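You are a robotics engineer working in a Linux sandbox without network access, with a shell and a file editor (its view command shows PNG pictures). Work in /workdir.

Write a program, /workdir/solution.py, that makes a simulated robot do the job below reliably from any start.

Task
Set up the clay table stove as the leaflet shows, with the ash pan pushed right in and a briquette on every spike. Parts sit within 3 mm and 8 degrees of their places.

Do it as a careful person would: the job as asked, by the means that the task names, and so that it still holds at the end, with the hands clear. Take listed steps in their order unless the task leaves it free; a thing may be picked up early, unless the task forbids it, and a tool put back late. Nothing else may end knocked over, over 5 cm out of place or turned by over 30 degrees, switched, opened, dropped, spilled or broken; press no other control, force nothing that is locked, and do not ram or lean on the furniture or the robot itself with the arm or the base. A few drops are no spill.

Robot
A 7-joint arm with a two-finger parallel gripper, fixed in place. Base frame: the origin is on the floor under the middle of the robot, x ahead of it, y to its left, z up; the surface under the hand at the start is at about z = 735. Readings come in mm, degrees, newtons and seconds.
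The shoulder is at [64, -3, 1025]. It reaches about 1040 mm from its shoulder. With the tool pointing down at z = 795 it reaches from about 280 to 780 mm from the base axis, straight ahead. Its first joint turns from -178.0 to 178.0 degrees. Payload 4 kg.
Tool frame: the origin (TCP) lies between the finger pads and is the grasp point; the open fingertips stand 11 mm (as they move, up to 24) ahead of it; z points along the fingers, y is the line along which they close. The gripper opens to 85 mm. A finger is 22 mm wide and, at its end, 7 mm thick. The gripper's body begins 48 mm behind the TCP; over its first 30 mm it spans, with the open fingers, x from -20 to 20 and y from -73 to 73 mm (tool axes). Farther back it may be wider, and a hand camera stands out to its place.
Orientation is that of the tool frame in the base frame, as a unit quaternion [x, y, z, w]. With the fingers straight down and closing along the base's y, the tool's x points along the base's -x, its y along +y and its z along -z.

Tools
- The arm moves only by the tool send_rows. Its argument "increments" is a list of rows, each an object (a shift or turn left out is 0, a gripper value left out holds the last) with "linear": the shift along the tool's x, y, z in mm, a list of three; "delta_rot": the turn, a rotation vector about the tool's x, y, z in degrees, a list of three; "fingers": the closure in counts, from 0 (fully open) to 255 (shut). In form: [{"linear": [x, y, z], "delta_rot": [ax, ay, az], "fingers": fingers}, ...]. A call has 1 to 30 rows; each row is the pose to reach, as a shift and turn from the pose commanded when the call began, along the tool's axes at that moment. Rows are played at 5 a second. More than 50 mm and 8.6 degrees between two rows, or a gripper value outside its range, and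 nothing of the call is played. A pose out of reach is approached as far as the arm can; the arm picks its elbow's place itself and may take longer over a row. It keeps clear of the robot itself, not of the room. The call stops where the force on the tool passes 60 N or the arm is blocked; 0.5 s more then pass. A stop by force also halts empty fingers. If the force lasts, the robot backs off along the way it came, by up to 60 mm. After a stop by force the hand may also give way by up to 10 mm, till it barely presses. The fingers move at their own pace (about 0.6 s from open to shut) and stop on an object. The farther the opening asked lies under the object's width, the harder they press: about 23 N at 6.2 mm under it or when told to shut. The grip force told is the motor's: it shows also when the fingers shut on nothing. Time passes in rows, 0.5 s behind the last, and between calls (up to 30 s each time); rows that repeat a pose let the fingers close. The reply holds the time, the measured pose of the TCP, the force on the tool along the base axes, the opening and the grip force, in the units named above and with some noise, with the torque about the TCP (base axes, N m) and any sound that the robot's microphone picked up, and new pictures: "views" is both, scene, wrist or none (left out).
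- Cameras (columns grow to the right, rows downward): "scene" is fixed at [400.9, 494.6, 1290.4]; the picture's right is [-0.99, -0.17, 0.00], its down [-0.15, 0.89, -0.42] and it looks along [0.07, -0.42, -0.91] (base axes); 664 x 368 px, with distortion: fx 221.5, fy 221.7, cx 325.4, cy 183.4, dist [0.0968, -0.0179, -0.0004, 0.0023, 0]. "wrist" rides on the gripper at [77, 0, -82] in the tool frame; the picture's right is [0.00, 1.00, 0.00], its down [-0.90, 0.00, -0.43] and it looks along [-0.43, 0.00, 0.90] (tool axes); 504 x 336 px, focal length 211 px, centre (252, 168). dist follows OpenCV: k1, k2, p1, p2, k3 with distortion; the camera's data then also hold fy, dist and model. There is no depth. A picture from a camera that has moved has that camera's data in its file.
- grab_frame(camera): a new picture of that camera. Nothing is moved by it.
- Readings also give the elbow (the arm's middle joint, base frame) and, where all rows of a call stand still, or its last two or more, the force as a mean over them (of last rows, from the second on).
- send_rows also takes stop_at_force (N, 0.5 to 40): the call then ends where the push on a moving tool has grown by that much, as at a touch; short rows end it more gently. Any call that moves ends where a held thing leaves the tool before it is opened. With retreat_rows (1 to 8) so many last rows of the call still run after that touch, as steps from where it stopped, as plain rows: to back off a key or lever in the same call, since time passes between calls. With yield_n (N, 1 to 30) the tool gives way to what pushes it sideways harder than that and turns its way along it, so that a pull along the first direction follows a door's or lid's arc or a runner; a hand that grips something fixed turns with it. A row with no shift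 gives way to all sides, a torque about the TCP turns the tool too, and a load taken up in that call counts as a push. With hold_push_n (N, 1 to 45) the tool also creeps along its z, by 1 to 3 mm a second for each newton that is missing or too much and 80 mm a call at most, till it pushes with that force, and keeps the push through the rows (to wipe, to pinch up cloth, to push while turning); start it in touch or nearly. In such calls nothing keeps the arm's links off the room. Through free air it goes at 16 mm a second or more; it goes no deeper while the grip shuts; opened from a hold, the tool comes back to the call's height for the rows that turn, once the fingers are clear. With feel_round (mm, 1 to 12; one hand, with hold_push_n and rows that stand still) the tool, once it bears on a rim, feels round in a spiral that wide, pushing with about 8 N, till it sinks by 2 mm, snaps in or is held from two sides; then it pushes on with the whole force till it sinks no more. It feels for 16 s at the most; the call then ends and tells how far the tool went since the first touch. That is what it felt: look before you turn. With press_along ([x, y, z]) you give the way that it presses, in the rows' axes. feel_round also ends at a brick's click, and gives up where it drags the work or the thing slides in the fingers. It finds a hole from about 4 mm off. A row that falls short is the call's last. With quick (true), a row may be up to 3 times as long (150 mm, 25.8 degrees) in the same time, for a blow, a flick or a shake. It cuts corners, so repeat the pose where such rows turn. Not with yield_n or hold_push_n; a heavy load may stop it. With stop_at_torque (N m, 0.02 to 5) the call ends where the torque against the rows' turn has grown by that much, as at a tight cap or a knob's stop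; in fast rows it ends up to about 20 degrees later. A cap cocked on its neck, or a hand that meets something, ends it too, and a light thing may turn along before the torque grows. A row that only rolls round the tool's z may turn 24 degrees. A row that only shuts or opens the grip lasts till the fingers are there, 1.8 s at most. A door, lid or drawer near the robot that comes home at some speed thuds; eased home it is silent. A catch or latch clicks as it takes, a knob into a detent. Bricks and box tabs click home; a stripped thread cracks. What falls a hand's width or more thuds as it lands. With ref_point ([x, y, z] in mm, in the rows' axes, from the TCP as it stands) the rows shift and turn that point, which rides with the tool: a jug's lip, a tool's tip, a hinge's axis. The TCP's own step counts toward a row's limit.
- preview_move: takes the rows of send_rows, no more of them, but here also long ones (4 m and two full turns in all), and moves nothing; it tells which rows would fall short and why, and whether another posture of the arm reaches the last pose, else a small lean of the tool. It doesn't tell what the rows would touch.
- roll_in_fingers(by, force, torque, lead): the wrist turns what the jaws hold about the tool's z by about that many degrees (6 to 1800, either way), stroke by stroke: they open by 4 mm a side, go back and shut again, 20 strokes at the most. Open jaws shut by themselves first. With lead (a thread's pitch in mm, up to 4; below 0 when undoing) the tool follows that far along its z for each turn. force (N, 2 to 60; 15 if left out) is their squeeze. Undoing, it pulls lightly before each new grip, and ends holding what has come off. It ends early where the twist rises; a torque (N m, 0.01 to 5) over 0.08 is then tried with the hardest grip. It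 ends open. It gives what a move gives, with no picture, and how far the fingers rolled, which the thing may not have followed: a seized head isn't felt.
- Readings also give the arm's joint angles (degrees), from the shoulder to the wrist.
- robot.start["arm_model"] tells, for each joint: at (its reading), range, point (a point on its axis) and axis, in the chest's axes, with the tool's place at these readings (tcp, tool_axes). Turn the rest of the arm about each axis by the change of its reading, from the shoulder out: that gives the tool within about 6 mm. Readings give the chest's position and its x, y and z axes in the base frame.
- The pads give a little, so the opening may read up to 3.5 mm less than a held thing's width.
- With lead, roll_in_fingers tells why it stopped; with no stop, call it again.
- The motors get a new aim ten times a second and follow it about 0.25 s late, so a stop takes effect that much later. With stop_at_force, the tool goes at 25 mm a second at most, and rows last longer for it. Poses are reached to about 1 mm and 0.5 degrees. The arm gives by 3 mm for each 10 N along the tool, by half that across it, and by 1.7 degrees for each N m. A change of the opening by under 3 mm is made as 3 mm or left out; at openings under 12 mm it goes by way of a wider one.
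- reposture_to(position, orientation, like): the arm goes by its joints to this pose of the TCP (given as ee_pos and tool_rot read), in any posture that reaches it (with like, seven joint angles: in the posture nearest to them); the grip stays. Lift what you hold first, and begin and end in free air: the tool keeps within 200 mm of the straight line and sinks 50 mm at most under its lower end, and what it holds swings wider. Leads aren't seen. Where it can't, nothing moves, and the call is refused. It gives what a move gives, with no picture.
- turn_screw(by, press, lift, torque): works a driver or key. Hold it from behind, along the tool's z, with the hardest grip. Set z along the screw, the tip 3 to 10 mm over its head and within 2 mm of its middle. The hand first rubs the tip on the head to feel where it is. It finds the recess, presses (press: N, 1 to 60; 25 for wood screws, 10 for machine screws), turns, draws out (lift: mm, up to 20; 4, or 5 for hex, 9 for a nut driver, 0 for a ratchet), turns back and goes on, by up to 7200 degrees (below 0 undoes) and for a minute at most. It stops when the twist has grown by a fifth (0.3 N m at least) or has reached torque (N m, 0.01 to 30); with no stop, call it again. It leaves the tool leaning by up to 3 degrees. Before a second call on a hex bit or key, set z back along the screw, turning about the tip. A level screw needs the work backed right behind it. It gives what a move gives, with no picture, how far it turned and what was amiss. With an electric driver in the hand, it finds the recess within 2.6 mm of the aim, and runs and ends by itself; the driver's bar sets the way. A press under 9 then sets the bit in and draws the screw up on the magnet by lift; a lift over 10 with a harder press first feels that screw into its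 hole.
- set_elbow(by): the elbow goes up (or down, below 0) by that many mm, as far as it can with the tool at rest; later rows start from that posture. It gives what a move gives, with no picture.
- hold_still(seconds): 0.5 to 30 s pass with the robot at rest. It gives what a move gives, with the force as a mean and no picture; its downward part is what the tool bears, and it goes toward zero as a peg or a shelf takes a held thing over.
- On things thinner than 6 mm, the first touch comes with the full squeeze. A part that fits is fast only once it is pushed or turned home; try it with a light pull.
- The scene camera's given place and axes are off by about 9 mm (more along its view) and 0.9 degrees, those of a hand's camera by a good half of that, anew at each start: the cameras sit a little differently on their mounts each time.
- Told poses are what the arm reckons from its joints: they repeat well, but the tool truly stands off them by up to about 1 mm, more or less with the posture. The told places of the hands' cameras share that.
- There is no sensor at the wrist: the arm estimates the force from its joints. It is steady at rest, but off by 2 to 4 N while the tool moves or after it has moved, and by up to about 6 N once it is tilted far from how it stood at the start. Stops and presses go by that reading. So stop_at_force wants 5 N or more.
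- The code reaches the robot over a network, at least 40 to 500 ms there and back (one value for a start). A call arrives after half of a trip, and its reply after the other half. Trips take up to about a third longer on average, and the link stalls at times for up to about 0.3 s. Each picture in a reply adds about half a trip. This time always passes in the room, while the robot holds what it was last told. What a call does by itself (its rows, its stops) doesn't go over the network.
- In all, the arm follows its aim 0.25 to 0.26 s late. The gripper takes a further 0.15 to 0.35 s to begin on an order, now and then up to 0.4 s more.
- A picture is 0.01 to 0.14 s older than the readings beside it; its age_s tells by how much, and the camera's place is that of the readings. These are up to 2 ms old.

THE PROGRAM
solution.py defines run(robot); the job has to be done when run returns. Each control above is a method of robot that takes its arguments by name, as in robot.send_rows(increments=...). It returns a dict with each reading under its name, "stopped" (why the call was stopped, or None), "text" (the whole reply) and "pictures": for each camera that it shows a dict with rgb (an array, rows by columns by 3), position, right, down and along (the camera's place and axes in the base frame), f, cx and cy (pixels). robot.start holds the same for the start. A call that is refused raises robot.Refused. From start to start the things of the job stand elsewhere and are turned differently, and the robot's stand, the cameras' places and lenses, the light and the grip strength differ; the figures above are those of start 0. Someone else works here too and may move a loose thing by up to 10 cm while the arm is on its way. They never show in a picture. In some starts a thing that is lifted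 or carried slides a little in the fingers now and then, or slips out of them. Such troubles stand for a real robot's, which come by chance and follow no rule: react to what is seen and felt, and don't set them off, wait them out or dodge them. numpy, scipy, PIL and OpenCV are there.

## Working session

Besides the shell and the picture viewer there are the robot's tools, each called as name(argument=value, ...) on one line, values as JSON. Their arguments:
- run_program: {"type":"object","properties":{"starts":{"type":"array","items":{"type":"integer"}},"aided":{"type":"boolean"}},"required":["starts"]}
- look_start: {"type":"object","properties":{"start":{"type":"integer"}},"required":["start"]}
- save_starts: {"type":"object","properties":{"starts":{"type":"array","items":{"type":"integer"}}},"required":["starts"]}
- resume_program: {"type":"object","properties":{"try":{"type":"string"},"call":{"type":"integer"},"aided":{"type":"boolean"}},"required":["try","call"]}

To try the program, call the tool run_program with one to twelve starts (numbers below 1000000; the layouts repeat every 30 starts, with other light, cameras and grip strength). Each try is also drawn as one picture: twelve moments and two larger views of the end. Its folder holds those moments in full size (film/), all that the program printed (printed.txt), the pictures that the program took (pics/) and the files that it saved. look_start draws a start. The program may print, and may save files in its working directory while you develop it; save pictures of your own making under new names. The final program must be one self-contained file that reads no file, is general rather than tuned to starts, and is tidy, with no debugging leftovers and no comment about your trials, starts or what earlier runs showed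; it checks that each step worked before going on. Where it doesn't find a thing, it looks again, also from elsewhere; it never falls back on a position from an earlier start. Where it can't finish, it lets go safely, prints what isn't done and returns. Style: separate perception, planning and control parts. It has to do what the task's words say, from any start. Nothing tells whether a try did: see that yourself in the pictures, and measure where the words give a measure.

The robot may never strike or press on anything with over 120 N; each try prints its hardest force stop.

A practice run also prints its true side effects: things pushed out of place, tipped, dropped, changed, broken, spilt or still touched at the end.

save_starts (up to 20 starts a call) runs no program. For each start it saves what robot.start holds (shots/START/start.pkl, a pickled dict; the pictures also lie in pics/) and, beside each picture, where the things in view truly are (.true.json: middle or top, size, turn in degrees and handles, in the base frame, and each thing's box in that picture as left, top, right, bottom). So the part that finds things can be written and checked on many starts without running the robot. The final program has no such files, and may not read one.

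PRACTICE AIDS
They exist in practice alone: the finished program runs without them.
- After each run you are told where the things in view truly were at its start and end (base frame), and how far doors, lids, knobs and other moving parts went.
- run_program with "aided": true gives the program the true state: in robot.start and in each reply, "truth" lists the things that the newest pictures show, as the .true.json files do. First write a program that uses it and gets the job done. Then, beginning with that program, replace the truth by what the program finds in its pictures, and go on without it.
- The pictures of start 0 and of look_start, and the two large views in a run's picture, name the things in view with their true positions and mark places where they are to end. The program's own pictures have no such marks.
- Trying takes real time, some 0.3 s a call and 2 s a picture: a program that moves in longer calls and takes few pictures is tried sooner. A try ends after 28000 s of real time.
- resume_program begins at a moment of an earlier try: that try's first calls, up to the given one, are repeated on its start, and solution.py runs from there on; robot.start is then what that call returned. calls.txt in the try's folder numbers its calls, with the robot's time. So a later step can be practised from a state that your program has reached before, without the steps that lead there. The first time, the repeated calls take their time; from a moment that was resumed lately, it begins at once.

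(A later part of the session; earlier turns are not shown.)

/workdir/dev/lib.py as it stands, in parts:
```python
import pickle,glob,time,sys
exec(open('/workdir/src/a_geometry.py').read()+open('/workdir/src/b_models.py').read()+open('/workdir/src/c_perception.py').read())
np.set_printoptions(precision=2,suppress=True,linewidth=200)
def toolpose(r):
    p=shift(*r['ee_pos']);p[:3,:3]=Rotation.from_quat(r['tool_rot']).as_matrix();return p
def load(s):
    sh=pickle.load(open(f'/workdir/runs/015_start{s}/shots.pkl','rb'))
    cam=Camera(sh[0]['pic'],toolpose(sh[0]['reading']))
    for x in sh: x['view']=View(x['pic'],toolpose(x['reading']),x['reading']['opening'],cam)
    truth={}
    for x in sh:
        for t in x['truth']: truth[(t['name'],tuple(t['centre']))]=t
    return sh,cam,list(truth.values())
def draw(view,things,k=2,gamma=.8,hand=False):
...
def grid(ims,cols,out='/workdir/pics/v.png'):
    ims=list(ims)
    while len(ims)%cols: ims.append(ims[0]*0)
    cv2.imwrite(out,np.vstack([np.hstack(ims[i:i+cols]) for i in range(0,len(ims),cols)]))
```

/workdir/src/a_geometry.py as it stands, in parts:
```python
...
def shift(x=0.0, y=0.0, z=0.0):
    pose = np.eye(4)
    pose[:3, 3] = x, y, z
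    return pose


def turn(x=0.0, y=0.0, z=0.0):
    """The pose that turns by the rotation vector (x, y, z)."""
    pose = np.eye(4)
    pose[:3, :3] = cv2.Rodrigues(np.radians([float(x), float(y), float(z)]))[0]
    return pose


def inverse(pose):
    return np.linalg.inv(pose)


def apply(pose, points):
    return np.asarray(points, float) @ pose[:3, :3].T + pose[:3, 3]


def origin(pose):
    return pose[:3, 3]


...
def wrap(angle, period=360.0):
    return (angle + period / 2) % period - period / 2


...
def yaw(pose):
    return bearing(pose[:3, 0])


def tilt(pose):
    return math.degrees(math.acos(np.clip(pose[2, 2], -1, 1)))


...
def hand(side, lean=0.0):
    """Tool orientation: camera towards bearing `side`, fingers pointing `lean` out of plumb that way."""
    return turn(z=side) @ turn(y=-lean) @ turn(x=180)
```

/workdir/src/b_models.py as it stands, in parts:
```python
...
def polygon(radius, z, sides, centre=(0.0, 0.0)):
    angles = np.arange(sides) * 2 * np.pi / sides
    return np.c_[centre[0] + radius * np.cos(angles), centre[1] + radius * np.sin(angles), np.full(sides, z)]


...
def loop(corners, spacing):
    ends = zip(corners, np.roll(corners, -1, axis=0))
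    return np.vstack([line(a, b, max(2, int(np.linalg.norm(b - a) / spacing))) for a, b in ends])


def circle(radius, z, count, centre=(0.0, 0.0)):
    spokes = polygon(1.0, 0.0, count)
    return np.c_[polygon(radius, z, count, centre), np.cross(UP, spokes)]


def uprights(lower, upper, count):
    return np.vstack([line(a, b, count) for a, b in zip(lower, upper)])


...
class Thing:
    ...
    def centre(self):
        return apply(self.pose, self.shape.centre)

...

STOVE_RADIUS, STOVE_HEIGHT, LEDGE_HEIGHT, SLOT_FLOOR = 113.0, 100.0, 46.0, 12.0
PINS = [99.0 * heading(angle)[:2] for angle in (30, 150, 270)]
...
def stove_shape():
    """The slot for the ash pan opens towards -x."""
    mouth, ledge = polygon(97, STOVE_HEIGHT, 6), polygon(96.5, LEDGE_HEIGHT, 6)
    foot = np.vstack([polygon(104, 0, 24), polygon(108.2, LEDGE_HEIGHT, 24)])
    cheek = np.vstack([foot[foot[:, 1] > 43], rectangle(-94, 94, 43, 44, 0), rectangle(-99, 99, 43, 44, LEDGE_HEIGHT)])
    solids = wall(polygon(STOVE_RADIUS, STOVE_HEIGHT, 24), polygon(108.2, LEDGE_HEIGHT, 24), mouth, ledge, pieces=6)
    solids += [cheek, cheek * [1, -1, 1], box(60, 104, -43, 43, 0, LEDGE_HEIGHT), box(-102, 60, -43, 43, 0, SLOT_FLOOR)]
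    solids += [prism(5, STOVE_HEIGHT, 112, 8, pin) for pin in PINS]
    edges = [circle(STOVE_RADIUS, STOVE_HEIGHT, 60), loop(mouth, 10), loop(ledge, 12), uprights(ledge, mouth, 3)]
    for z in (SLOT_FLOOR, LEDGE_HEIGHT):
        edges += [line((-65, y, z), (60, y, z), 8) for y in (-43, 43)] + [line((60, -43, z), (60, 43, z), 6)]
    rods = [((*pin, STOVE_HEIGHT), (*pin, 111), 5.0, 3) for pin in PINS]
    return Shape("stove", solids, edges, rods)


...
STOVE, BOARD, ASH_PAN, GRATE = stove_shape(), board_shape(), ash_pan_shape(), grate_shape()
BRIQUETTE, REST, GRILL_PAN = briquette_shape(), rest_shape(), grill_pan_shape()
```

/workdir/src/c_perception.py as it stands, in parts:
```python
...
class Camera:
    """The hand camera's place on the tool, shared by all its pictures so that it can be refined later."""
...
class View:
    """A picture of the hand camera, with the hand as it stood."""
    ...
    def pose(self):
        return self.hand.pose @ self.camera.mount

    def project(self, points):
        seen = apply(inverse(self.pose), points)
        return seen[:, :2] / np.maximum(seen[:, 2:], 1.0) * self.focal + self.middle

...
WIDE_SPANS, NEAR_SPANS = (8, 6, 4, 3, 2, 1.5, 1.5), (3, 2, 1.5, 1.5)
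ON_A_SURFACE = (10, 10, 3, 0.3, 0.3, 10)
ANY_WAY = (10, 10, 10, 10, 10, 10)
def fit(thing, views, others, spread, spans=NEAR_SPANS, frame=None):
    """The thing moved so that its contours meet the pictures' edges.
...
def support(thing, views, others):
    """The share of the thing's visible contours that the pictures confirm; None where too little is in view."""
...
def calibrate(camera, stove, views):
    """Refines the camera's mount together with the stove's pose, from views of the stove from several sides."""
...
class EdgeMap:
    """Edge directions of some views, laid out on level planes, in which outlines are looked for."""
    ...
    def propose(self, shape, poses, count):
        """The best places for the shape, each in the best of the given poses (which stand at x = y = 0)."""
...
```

```bash
cd /workdir; python - <<'E'
s=open('src/b_models.py').read()
s=s.replace("mouth, ledge = polygon(97, STOVE_HEIGHT, 6), polygon(96.5, LEDGE_HEIGHT, 6)","mouth, lip, ledge = (polygon(97, z, 6) for z in (STOVE_HEIGHT, 95.3, LEDGE_HEIGHT))")
s=s.replace("edges = [circle(STOVE_RADIUS, STOVE_HEIGHT, 60), loop(mouth, 10), loop(ledge, 12), uprights(ledge, mouth, 3)]","edges = [circle(STOVE_RADIUS, STOVE_HEIGHT, 60), loop(mouth, 12), loop(lip, 12), loop(ledge, 12),\n             uprights(ledge, lip, 3)]")
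s=s.replace("= 113.0, 100.0, 46.0, 12.0","= 112.8, 100.0, 46.0, 12.5")
open('src/b_models.py','w').write(s)
E
cd dev; cat > p4.py <<'E'
from lib import *
NAME={'ash pan':'ash pan','grate':'spiked grate','briquette':'short charcoal briquette','pan rest':'pan rest','grill pan':'domed grill pan','board':'stove kit board'}
ims=[]
for s in (2,35,67,16,59,80,3):
    sh,cam,truth=load(s); t0=time.time()
    sv=[x['view'] for x in sh if x['tag']=='survey']; cv=[x['view'] for x in sh if x['tag']=='calib']
    c=[t['centre'] for t in truth if 'clay' in t['name']][0]
    st=Thing(STOVE,shift(c[0],c[1],745)); calibrate(cam,st,sv+cv); z=st.pose[2,3]
    em=EdgeMap(sv,(280,-400),(920,900),2.0); known=[st]; print('start',s)
    for S,n,step in ((BOARD,2,360),(GRILL_PAN,3,6),(GRATE,3,4),(ASH_PAN,4,5),(BRIQUETTE,12,12),(REST,10,0)):
        lv=[z-10] if S is BOARD else [z,z-10]
        poses=[shift(z=h)@turn(z=a) for h in lv for a in (range(0,S.period,step) if step else [0])]
        pr=em.propose(S,poses,n); out=[];new=[]
        for p in pr:
            f=fit(p,sv,known,ON_A_SURFACE,(4,3,2,1.5,1.5))
            ts=[t for t in truth if t['name']==NAME[S.name]];d=[np.linalg.norm(np.array(t['centre'][:2])-f.centre[:2]) for t in ts];t=ts[np.argmin(d)]
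            if min(d)<6: new.append(f);out.append(f"T {p.support:.2f}/{f.support:.2f} e{(f.centre-t['centre']).round(1)}")
            else: out.append(f"f {p.support:.2f}/{f.support:.2f}")
        known+=new
        print('  ',S.name,round(time.time()-t0,1),' | '.join(out))
    if s in(2,67): ims+=[draw(v,known,1.5) for v in (sv[1],sv[4])]
grid(ims,2)
E
python p4.py
```

```text
start 2
   board 0.4 T 0.66/0.70 e[ 1.4 -0.9  0.7] | f 0.60/0.62
   grill pan 1.2 T 0.74/0.67 e[0.9 0.1 0. ] | f 0.46/0.49 | f 0.45/0.30
   grate 1.8 T 0.66/0.72 e[ 0.5 -0.5  0.2] | f 0.19/0.29 | f 0.19/0.24
   ash pan 2.8 T 0.80/0.57 e[ 0.7 -1.5 -5.1] | f 0.68/0.55 | f 0.64/0.27 | f 0.60/0.29
   briquette 3.2 T 0.86/0.76 e[ 0.9 -0.4 -0.1] | T 0.80/0.71 e[ 0.8 -0.4  0.2] | T 0.77/0.70 e[ 1.2 -0.8 -0.2] | T 0.74/0.74 e[ 0.7 -0.7  0.6] | T 0.69/0.73 e[ 1.5 -0.9 -0.1] | f 0.46/0.00 | f 0.45/0.00 | f 0.41/0.26 | f 0.40/0.32 | f 0.39/0.36 | f 0.39/0.34 | f 0.38/0.52
   pan rest 3.5 T 0.96/0.73 e[ 0.8 -0.6  0.4] | T 0.92/0.80 e[ 0.9 -0.7 -1.4] | T 0.89/0.78 e[ 0.8 -0.4 -0.4] | f 0.84/0.44 | f 0.76/0.47 | f 0.74/0.00 | f 0.69/0.47 | f 0.65/0.30 | f 0.62/0.26 | f 0.56/0.00
start 35
   board 0.4 T 0.91/0.86 e[ 0.4 -1.3 -2.7] | f 0.70/0.79
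   grill pan 1.4 T 0.85/0.73 e[-0.1 -0.3 -1.5] | f 0.49/0.28 | f 0.48/0.31
   grate 2.0 T 0.71/0.72 e[-0.8 -0.2 -1.1] | f 0.24/0.38 | f 0.22/0.28
   ash pan 2.9 T 0.70/0.79 e[ 0.  -0.6 -1.5] | f 0.56/0.42 | f 0.56/0.59 | f 0.55/0.42
   briquette 3.3 T 0.89/0.80 e[ 0.9 -2.5 -8.2] | T 0.85/0.82 e[ 2.9 -3.2 -9.6] | T 0.84/0.87 e[ 4.6 -3.3 -9.5] | T 0.84/0.66 e[-0.1 -0.9 -3.6] | T 0.84/0.79 e[-0.6 -1.1 -3.7] | T 0.83/0.78 e[-0.5 -0.5 -2. ] | f 0.56/0.49 | f 0.52/0.23 | f 0.50/0.23 | f 0.44/0.45 | f 0.41/0.27 | f 0.40/0.20
   pan rest 3.6 T 0.95/0.78 e[-0.2 -0.5 -0.9] | T 0.94/0.81 e[ 0.1 -0.6 -0.9] | f 0.84/0.44 | T 0.78/0.74 e[-0.2 -0.6 -2.1] | f 0.77/0.44 | f 0.69/0.42 | f 0.63/0.24 | f 0.61/0.50 | f 0.58/0.51 | f 0.57/0.00
start 67
   board 0.4 f 0.73/0.71 | f 0.72/0.73
   grill pan 1.4 T 0.80/0.79 e[ 0.1  0.  -1.4] | f 0.47/0.33 | f 0.46/0.31
   grate 1.9 T 0.65/0.76 e[-0.1  0.2 -0.3] | f 0.22/0.34 | f 0.20/0.37
   ash pan 2.9 T 0.84/0.71 e[ 0.3 -0.3 -0.9] | f 0.74/0.52 | f 0.56/0.33 | f 0.53/0.38
   briquette 3.3 T 0.87/0.74 e[ 0.5 -0.6 -1.1] | T 0.87/0.77 e[ 0.1 -0.1 -0.7] | T 0.86/0.77 e[ 0.2 -0.4 -0.8] | T 0.84/0.72 e[ 1.4 -1.3 -6. ] | T 0.79/0.75 e[ 2.8 -1.3 -5.9] | T 0.71/0.74 e[ 0.4 -0.3 -0.5] | f 0.50/0.29 | f 0.46/0.68 | f 0.46/0.32 | f 0.42/0.32 | f 0.41/0.40 | f 0.40/0.35
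   pan rest 3.6 T 0.95/0.80 e[ 0.2 -0.4 -0.9] | T 0.92/0.82 e[ 0.2 -0.3 -1.5] | f 0.86/0.40 | T 0.84/0.79 e[ 0.1 -0.5 -1.2] | f 0.79/0.43 | f 0.68/0.00 | f 0.67/0.36 | f 0.65/0.33 | f 0.62/0.54 | f 0.62/0.35
start 16
   board 0.4 T 0.81/0.86 e[ 0.3 -0.2 -1.3] | f 0.68/0.80
   grill pan 1.5 T 0.81/0.83 e[-0.1 -0.3 -0. ] | f 0.43/0.35 | f 0.43/0.32
   grate 2.0 T 0.71/0.76 e[-0.4 -0.3  0.4] | f 0.25/0.36 | f 0.22/0.28
   ash pan 2.7 T 0.80/0.65 e[ -0.6  -5.1 -12.9] | f 0.63/0.53 | f 0.52/0.40 | f 0.50/0.46
   briquette 3.1 T 0.85/0.82 e[ 1.6 -1.3 -3.5] | T 0.84/0.85 e[-0.3 -0.   0.2] | T 0.83/0.87 e[-0.4 -0.  -0.1] | T 0.81/0.80 e[-0.2 -0.1  0.1] | T 0.80/0.82 e[-0.3 -0.1 -0.2] | T 0.78/0.83 e[-0.1 -0.2 -0.3] | f 0.43/0.28 | f 0.39/0.30 | f 0.39/0.38 | f 0.37/0.36 | f 0.36/0.29 | f 0.36/0.38
   pan rest 3.5 T 0.92/0.82 e[-0.1 -0.3  0.7] | T 0.89/0.78 e[-0.3 -0.3  0.3] | T 0.88/0.82 e[-0.3 -0.4  0.2] | f 0.82/0.43 | f 0.77/0.46 | f 0.57/0.52 | f 0.55/0.46 | f 0.50/0.32 | f 0.50/0.00 | f 0.48/0.00
start 59
   board 0.4 T 0.87/0.88 e[ 0.7 -1.4 -3.1] | f 0.71/0.75
   grill pan 1.5 T 0.84/0.82 e[-0.3 -0.2 -0.7] | f 0.47/0.36 | f 0.42/0.39
   grate 2.0 T 0.61/0.78 e[-0.9  0.6  0.5] | f 0.21/0.47 | f 0.21/0.25
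   ash pan 2.6 T 0.84/0.74 e[-0.2 -0.2 -0.9] | f 0.69/0.51 | f 0.60/0.44 | f 0.59/0.44
   briquette 2.9 T 0.94/0.91 e[ 0.7 -1.6 -4.9] | T 0.91/0.89 e[-0.  -1.8 -5. ] | T 0.88/0.88 e[ 2.5 -2.4 -6.4] | T 0.85/0.81 e[-0.   0.9  1.6] | T 0.84/0.85 e[-1.2  0.7  0.8] | T 0.79/0.91 e[ 2.2 -1.4 -4.5] | f 0.50/0.25 | f 0.50/0.45 | f 0.48/0.47 | f 0.46/0.36 | f 0.45/0.32 | f 0.44/0.53
   pan rest 3.3 T 0.95/0.81 e[-0.1 -0.5  0.5] | T 0.95/0.77 e[-0.3 -0.8  0.5] | T 0.92/0.81 e[-0.3 -0.5  0.1] | f 0.60/0.58 | f 0.58/0.00 | f 0.56/0.00 | f 0.53/0.00 | f 0.51/0.00 | f 0.50/0.00 | f 0.50/0.59
start 80
   board 0.3 T 0.89/0.85 e[ 0.6 -0.3 -0.3] | f 0.70/0.79
   grill pan 1.0 T 0.84/0.81 e[-0.4  0.7  0.4] | f 0.50/0.31 | f 0.50/0.32
   grate 1.4 T 0.76/0.72 e[-0.4  0.2  0.2] | f 0.24/0.43 | f 0.22/0.50
   ash pan 2.2 T 0.72/0.69 e[  0.1  -4.  -15.8] | f 0.61/0.48 | f 0.61/0.42 | f 0.60/0.41
   briquette 2.6 T 0.85/0.81 e[ 0.9 -0.3 -1.7] | T 0.84/0.80 e[0.2 0.2 0.2] | T 0.83/0.85 e[ 0.2  0.2 -0.4] | T 0.83/0.79 e[0.3 0.2 0.1] | T 0.82/0.80 e[ 0.4  0.3 -0.1] | T 0.78/0.82 e[0.4 0.3 0.3] | f 0.49/0.30 | f 0.48/0.33 | f 0.46/0.44 | f 0.44/0.41 | f 0.42/0.00 | f 0.42/0.44
   pan rest 3.0 T 0.95/0.82 e[-0.4  0.1  0.4] | T 0.92/0.75 e[-0.4  0.1  0.3] | T 0.91/0.82 e[-0.4 -0.1  0.8] | f 0.74/0.38 | f 0.70/0.44 | f 0.70/0.33 | f 0.70/0.44 | f 0.60/0.00 | f 0.58/0.25 | f 0.53/0.34
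start 3
   board 0.4 T 0.75/0.84 e[ 0.6 -1.6 -4.8] | f 0.71/0.74
   grill pan 1.3 T 0.71/0.82 e[ 0.4 -1.2 -1.9] | f 0.41/0.32 | f 0.41/0.34
   grate 1.9 T 0.69/0.80 e[-0.9 -0.9 -1. ] | f 0.22/0.33 | f 0.19/0.33
   ash pan 2.9 T 0.85/0.69 e[-0.4 -1.  -8.9] | f 0.74/0.57 | f 0.60/0.34 | f 0.59/0.41
   briquette 3.4 T 0.87/0.80 e[-0.8 -0.8 -1.6] | T 0.86/0.79 e[ 1.2 -1.7 -4.9] | T 0.85/0.85 e[ 3.  -2.2 -5.9] | T 0.85/0.82 e[-1.  -0.5 -1. ] | T 0.83/0.88 e[-0.9 -0.8 -1.4] | T 0.80/0.91 e[-1.  -0.4 -1.2] | f 0.50/0.29 | f 0.50/0.27 | f 0.47/0.64 | f 0.44/0.00 | f 0.43/0.51 | f 0.42/0.31
   pan rest 3.7 T 0.96/0.78 e[-0.2 -1.2  0.1] | T 0.93/0.83 e[ 0.1 -1.4 -1. ] | f 0.84/0.45 | T 0.83/0.79 e[-0.2 -0.9 -0.5] | f 0.77/0.46 | f 0.64/0.23 | f 0.61/0.57 | f 0.60/0.56 | f 0.59/0.00 | f 0.58/0.42
```

View /workdir/pics/v.png

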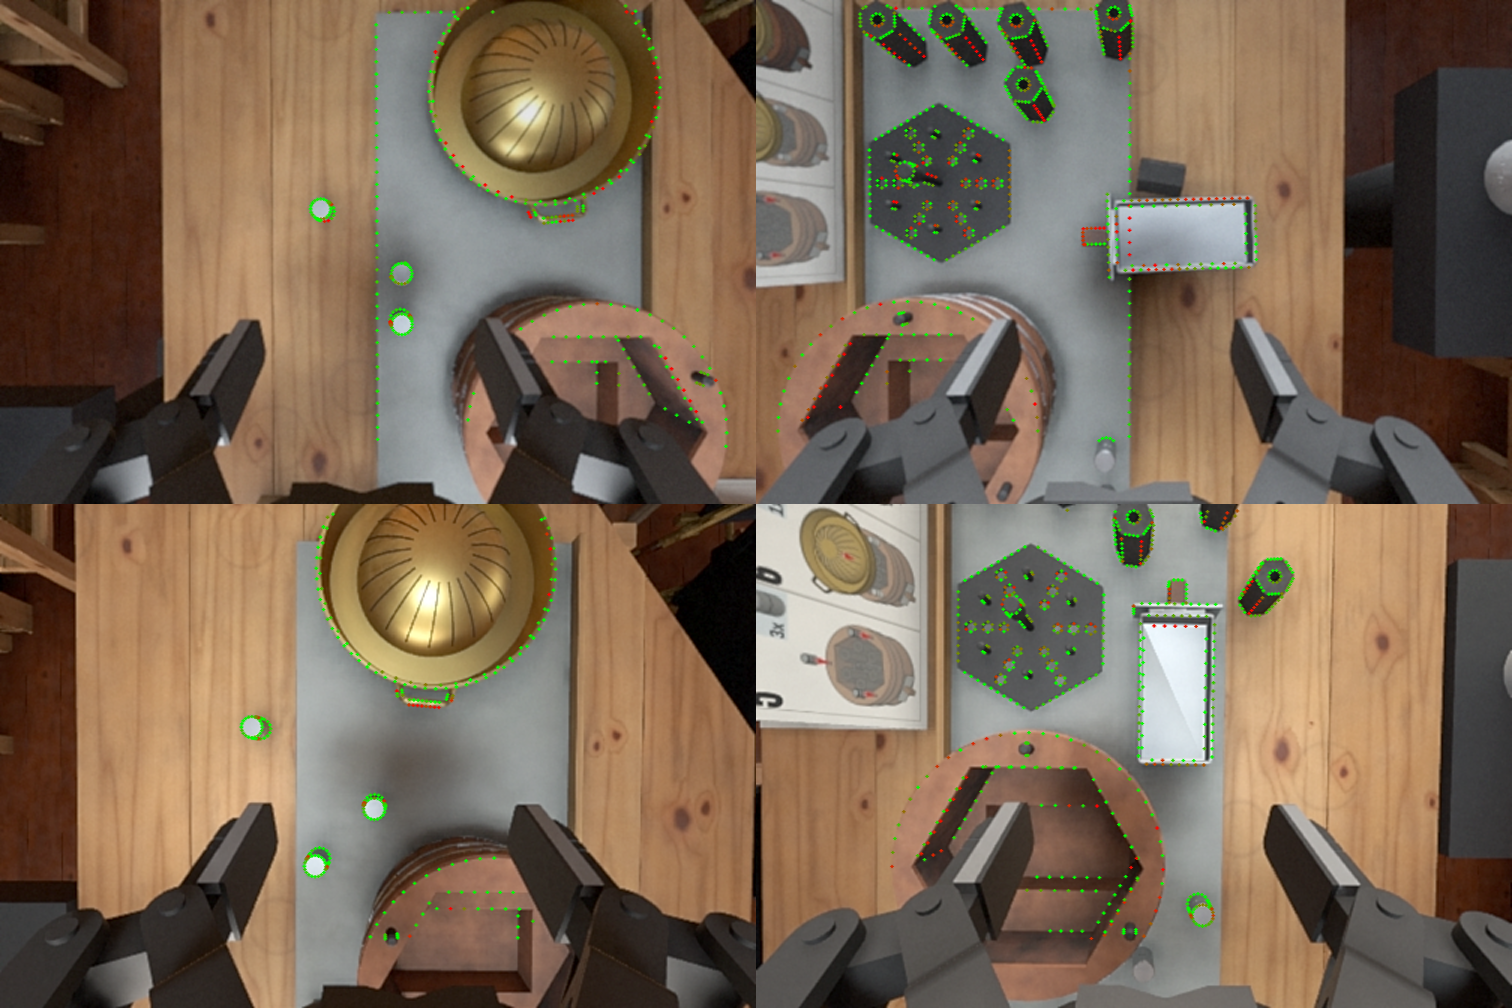

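```bash
cd /workdir; ls runs/008_start0/*.pkl runs/009_start0/*.pkl runs/014_start4/*.pkl runs/013_start0/*.pkl | xargs -n1 basename | tr '\n' ' '; cat dev/e8.py; sed -n 1,200p dev/e3.py | head -80
```

```text
ash_done.pkl ash_in.pkl ash_push0.pkl ash_push1.pkl ash_rel.pkl g_done.pkl g_down.pkl g_grip.pkl g_lift.pkl g_over.pkl g_over2.pkl g_pre.pkl push_scene.pkl b0_done.pkl b0_lift.pkl b0_over.pkl b0_pre.pkl b1_done.pkl b1_lift.pkl b1_over.pkl b1_pre.pkl b2_done.pkl b2_over.pkl b3_done.pkl b3_over.pkl b4_done.pkl b4_over.pkl b5_done.pkl b5_over.pkl l4.pkl r0_done.pkl r0_lift.pkl r0_over.pkl r0_pre.pkl r1_done.pkl r1_lift.pkl r1_over.pkl r1_pre.pkl r2_done.pkl r2_lift.pkl r2_over.pkl r2_pre.pkl stove_full.pkl h_at.pkl h_at2.pkl h_done.pkl h_grip.pkl h_lift10.pkl h_lift20.pkl h_lift40.pkl h_lift5.pkl h_lift60.pkl h_pre.pkl h_wait.pkl p_grip.pkl p_lift10.pkl p_lift150.pkl p_lift20.pkl p_lift40.pkl p_lift80.pkl s.pkl p_lift150.pkl p_lift20.pkl p_lift80.pkl def run(robot):
    a=Arm(robot); a.verbose=False
    def cnt(w): return int(round(np.interp(w,[0,8.3,17.9,32,45.1,57.9,72,85],[255,230,200,160,120,80,40,0])))
    def grip(c): a.go(fingers=c,hold=3)
    def tr(name):
        r=a.snap(name); T=[t for t in r['truth'] if 'grill' in t['name']]
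        return T[0]
    t=[t for t in robot.start['truth'] if 'grill' in t['name']][0];P=np.array([*t['centre'][:2],0.])
    th=215 if abs(wrap(2*(t['yaw']-215)))>60 else 180; u=np.array([np.cos(np.radians(th)),np.sin(np.radians(th)),0])
    R=hand(th-90,15,th-180)
    tip=P+u*116+[0,0,748.5]; p=tip-24*R[:,2]
    a.go([450,200,1000],hand(120))
    a.go(p-70*R[:,2]+[0,0,100],R,fingers=cnt(20))
    a.go(p-70*R[:,2],R,fingers=cnt(20),hold=2)
    for d in (8,2,0,-2,-4):
        a.go(p-d*R[:,2],hold=2)
        if a.last['contact_force'][2]>5: break
    grip(255); print('grip',a.last['ee_pos'],a.last['opening'],a.last['finger_force'],a.last['contact_force']); p=a.p
    for dz in (20,80,150):
        a.go(p+[0,0,dz],step=10,hold=3); t=tr(f'p_lift{dz}'); print(dz,t['centre'],t['tilt'],a.last['opening'],a.last['finger_force'],a.last['contact_force'])
def run(robot):
    a=Arm(robot)
    def cnt(w): return int(round(255*(1-w/85)))
    def grip(c): a.go(fingers=c,hold=3)
    def tr(n,name):
        r=a.snap(name); print('   TRUTH',[(t['centre'],t['yaw'],t['tilt']) for t in r['truth'] if t['name']==n]); 
    def weigh():
        a.last=robot.hold_still(seconds=1); a.rep('weigh')
    S=np.array([672,294,0.])
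    # gripper pictures at several openings
    a.go([500,200,1050],hand(90),fingers=0)
    for c in (0,40,80,120,160,200,230,255):
        grip(c); a.snap(f'fing{c}')
    a.snap('hand_scene','scene')
    # ash pan
    R=hand(90,15); tip=np.array([540,111-82.5,751.]); p=tip-24*R[:,2]
    a.go(p+[0,0,100],R,fingers=cnt(40),hold=2); a.snap('ash_pre')
    a.go(p,step=20,hold=2); a.snap('ash_at'); weigh()
    grip(255); tr('ash pan','ash_grip')
    a.go(p+[0,0,60],step=15,hold=2); weigh(); tr('ash pan','ash_lift')
    R2=hand(0,15); off=Rz(-90)@(p-[540,111,745])
    q=S+[-125-98.5,0,760]+off
    a.go([q[0]+20,q[1]-120,a.p[2]],hand(45,15),step=20)
    a.go([q[0],q[1],a.p[2]],R2,step=20); a.go(q,step=15,hold=2); tr('ash pan','ash_front')
    print(a.last['text'])
```

```bash
cd /workdir/dev; cat >> lib.py <<'E'
CAL0=None
def single(f,cal=True):
    d=pickle.load(open(f'/workdir/runs/{f}.pkl','rb'));tool=toolpose(d['state'])
    cam=Camera(d['pictures']['wrist'],tool)
    if cal:
        m=shift(77,0,-82);m[:3,:3]=Rotation.from_matrix(np.array([[0,1,0],[-.9026,0,-.4305],[-.4305,0,.9026]]).T).as_matrix()
        cam.mount=m@shift(4.34,.97,-4.63)@turn(.04,.52,-.16)
    return View(d['pictures']['wrist'],tool,d['state']['opening'],cam),d['truth']
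SH={'ash pan':(ASH_PAN,90),'spiked grate':(GRATE,90),'short charcoal briquette':(BRIQUETTE,30),'pan rest':(REST,0),'domed grill pan':(GRILL_PAN,0),'clay table stove':(STOVE,90)}
def from_truth(truth):
    out=[]
    for t in truth:
        if t['name'] in SH:
            S,o=SH[t['name']];p=shift(*t['centre'])@turn(z=t['yaw']+o)@shift(*-S.centre)
            if S is STOVE: p=shift(*t['centre'][:2],745)
            out.append(Thing(S,p));out[-1].t=t
    return out
E
cat > p5.py <<'E'
from lib import *
ims=[]
for f,S in [('007_start0/ash_front',ASH_PAN),('008_start0/ash_done',ASH_PAN),('008_start0/g_pre',GRATE),('008_start0/g_over',GRATE),('008_start0/g_done',GRATE),('009_start0/b0_pre',BRIQUETTE),('009_start0/b0_over',BRIQUETTE),('009_start0/b0_done',BRIQUETTE),('009_start0/b1_over',BRIQUETTE),('009_start0/b2_over',BRIQUETTE),('009_start0/b3_over',BRIQUETTE),('009_start0/b4_over',BRIQUETTE),('009_start0/b5_over',BRIQUETTE),('009_start0/b4_done',BRIQUETTE),('009_start0/b5_done',BRIQUETTE),('009_start0/r0_over',REST),('009_start0/r1_over',REST),('009_start0/r1_done',REST),('013_start0/p_lift80',GRILL_PAN)]:
    v,tr=single(f);T=from_truth(tr)
    t=min([t for t in T if t.shape is S],key=lambda t:np.linalg.norm(t.centre-origin(v.hand.pose)))
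    o=[x for x in T if x is not t]
    g=fit(t,[v],o,ANY_WAY,WIDE_SPANS[1:])
    print(f,round(support(t,[v],o) or 0,2),round(g.support,2),g.centre-t.centre,round(tilt(g.pose),1),t.t['tilt'],round(wrap(yaw(g.pose)-yaw(t.pose)),1),'tool',apply(inverse(v.hand.pose),g.centre),round(v.grain,2))
    ims.append(draw(v,[g]+o,1.5,.6,hand=False)[:440,150:600] if S in(BRIQUETTE,REST) else cv2.resize(draw(v,[g]+o,1.5,.6)[:,120:636],(450,440)))
grid([ims[i] for i in (0,1,3,4,5,6,7,12,14,15,17,18)],4)
E
python p5.py
```

```text
007_start0/ash_front 0.56 0.8 [-0.04 -0.78 -1.97] 1.7 0 0.1 tool [80.61  0.18 37.92] 0.6
008_start0/ash_done 0.68 0.85 [ 1.77 -0.43 -0.69] 0.3 0 -0.2 tool [ 15.51  -0.17 221.56] 0.67
008_start0/g_pre 0.83 0.88 [ 0.39  0.42 -0.05] 0.4 0 -0.2 tool [-28.51  -0.46 129.5 ] 0.82
008_start0/g_over 0.69 0.9 [-0.15  0.18  0.  ] 0.5 0 -0.1 tool [-2.16 -0.04 32.63] 0.61
008_start0/g_done 0.73 0.72 [0.94 0.17 3.38] 0.8 0 -0.3 tool [-18.56  -1.    95.37] 0.67
009_start0/b0_pre 0.91 0.98 [-0.17  0.27 -0.55] 0.3 0 0.2 tool [-15.97  -1.13  95.41] 0.61
009_start0/b0_over 0.53 0.86 [ 0.47  0.66 -0.1 ] 0.2 0 0.7 tool [-0.63 -0.09 26.76] 0.6
009_start0/b0_done 0.78 0.84 [ 0.35 -0.19  0.23] 0.1 0 0.0 tool [-15.04  -0.47  91.76] 0.61
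009_start0/b1_over 0.51 0.89 [-0.44  0.67 -0.3 ] 0.3 0 -0.1 tool [-0.96 -0.22 27.09] 0.61
009_start0/b2_over 0.71 0.91 [-0.03 -0.19  0.19] 0.8 1 0.2 tool [-1.11 -0.26 27.29] 0.6
009_start0/b3_over 0.68 0.95 [-0.31  0.35 -0.07] 0.9 1 -0.0 tool [ 8.75 -0.35 27.91] 0.61
009_start0/b4_over 0.61 0.85 [ 0.26 -0.11 -0.2 ] 1.1 1 0.1 tool [-0.42  0.   25.97] 0.6
009_start0/b5_over 0.63 0.92 [-0.13  0.4   0.12] 0.6 0 0.1 tool [-0.76 -0.04 26.7 ] 0.6
009_start0/b4_done 0.89 0.93 [ 0.2  -0.07  0.48] 0.4 0 0.2 tool [-14.49  -0.41  91.82] 0.6
009_start0/b5_done 0.7 0.88 [ 0.01 -0.52  1.07] 0.2 0 0.7 tool [-14.09  -0.28  92.45] 0.61
009_start0/r0_over 0.64 0.89 [-0.47 -0.37 -1.14] 2.2 0 0.0 tool [-0.32 -0.22 20.77] 0.72
009_start0/r1_over 0.5 0.93 [0.54 0.99 1.92] 1.9 0 0.0 tool [ 1.91 -0.11 17.56] 0.72
009_start0/r1_done 0.66 0.74 [-3.76 -2.7  -6.66] 13.0 0 0.9 tool [-17.32   0.25  71.31] 0.72
013_start0/p_lift80 0.39 0.78 [-0.48  1.37  0.44] 2.0 3 0.0 tool [ -0.55 117.35  34.53] 0.69
```

View /workdir/pics/v.png

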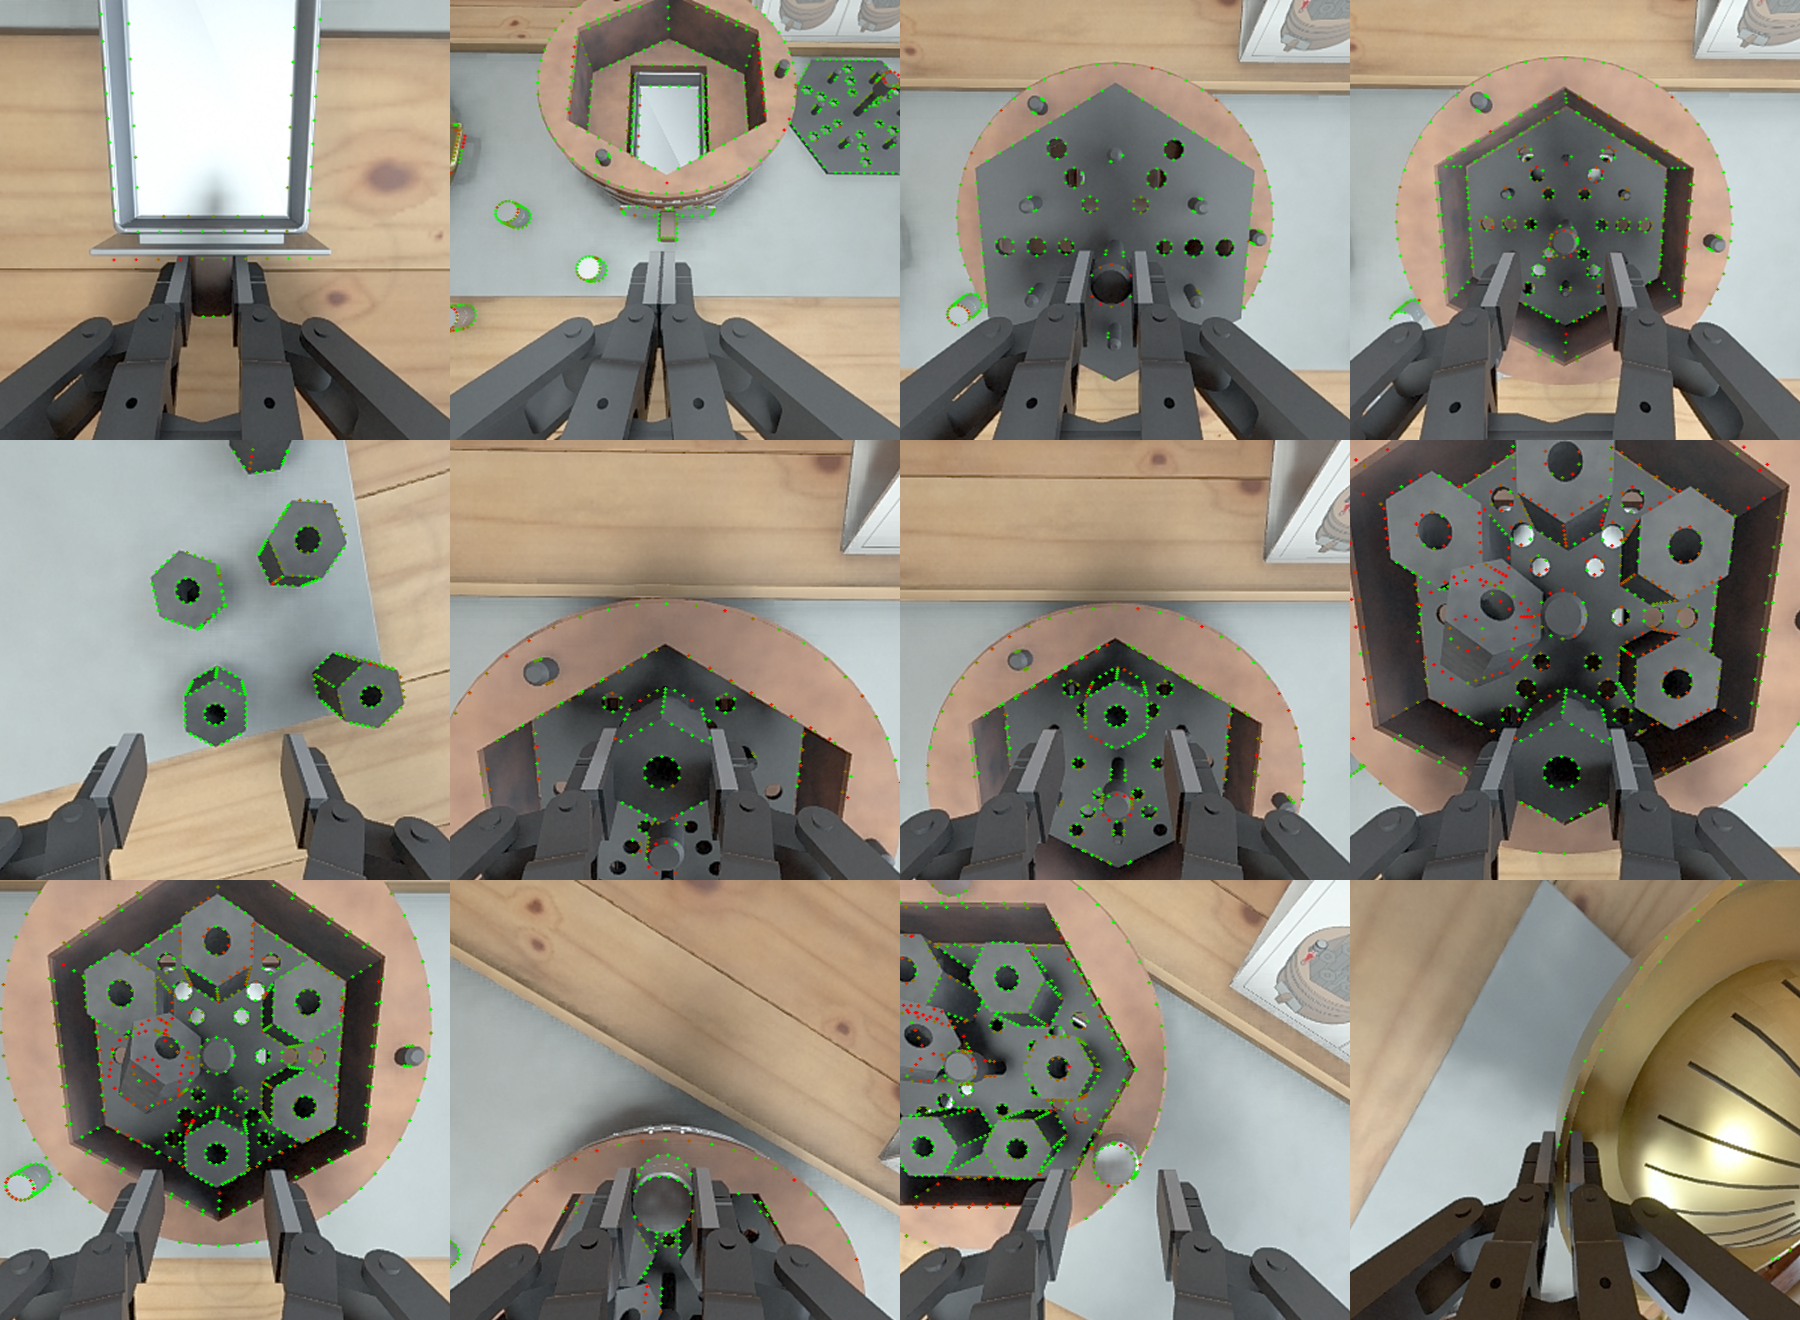

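```bash
cd /workdir/dev; cat > p6.py <<'E'
from lib import *
ims=[]
def zoom(f,S,half,k):
    v,tr=single(f);T=from_truth(tr)
    t=min([t for t in T if t.shape is S],key=lambda t:np.linalg.norm(t.centre-origin(v.hand.pose)))
    o=[x for x in T if x is not t]
    g=fit(t,[v],o,(3,3,.5,.3,.3,3),NEAR_SPANS)
    u=v.project((g.centre if S is REST else apply(g.pose,[-65,0,20]))[None])[0]
    im=draw(v,[g],k,1.0);M=np.array([[1,0,-(u[0]-half)*k],[0,1,-(u[1]-half)*k]],float)
    return cv2.warpAffine(im,M,(int(2*half*k),)*2)
for f in ('r0_over','r1_over','r1_pre','r1_done'): ims.append(zoom('009_start0/'+f,REST,45,5))
for f in ('007_start0/ash_front','007_start0/ash_pre','006_start0/ash_c','006_start0/ash_d'): ims.append(zoom(f,ASH_PAN,75,3))
grid(ims,4)
E
python p6.py
```

```text
Traceback (most recent call last):
  File "/workdir/dev/p6.py", line 12, in <module>
    for f in ('007_start0/ash_front','007_start0/ash_pre','006_start0/ash_c','006_start0/ash_d'): ims.append(zoom(f,ASH_PAN,75,3))
                                                                                                             ~~~~^^^^^^^^^^^^^^^^
  File "/workdir/dev/p6.py", line 4, in zoom
    v,tr=single(f);T=from_truth(tr)
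         ~~~~~~^^^
  File "/workdir/dev/lib.py", line 38, in single
    return View(d['pictures']['wrist'],tool,d['state']['opening'],cam),d['truth']
                                                                       ~^^^^^^^^^
KeyError: 'truth'
```

View /workdir/pics/v.png

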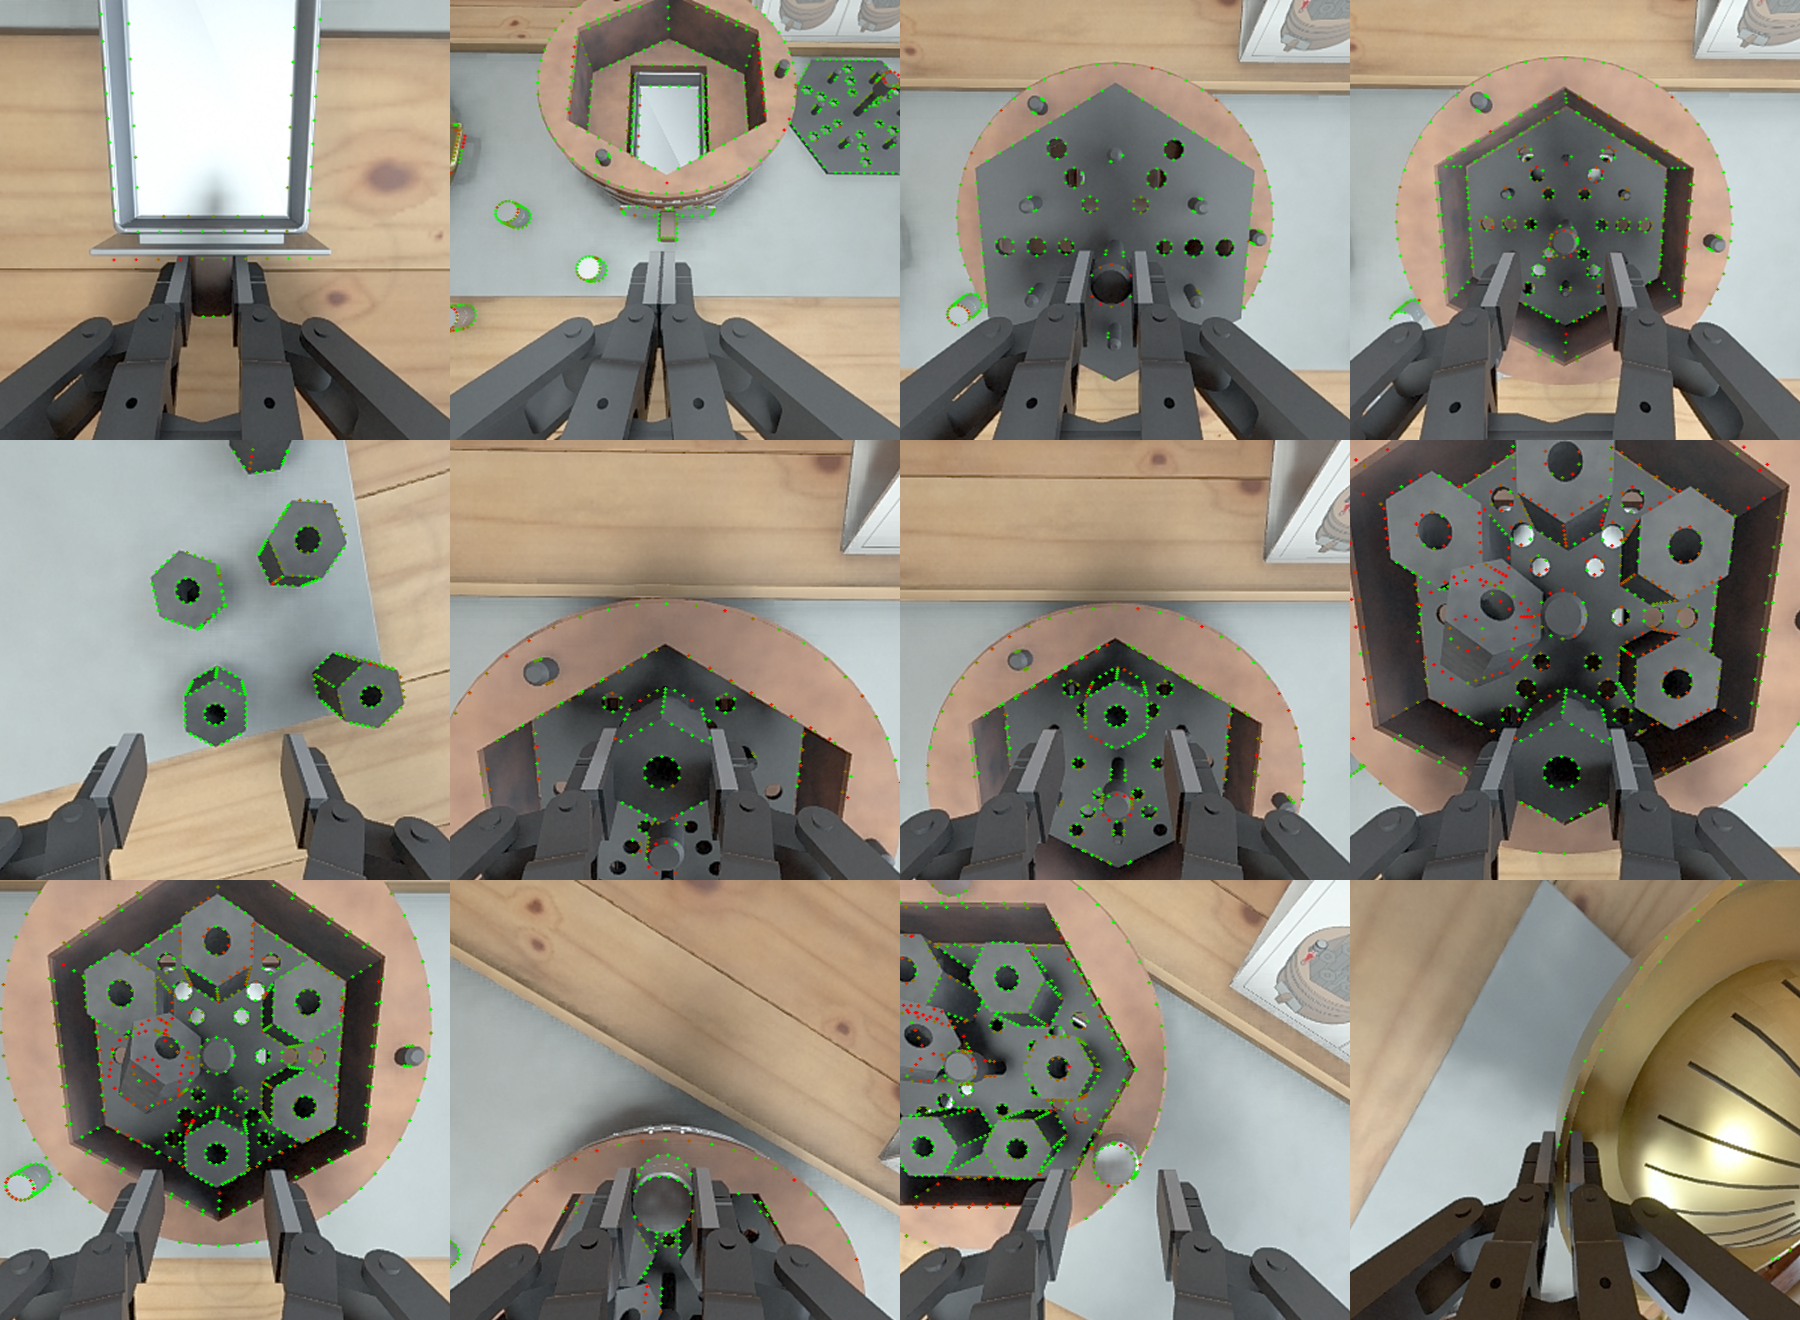

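```bash
cd /workdir/dev; sed -i "s/,d\['truth'\]$/,d.get('truth') or pickle.load(open('\/workdir\/runs\/007_start0\/ash_pre.pkl','rb'))['truth']/" lib.py; python p6.py
```

```text
(no output)
```

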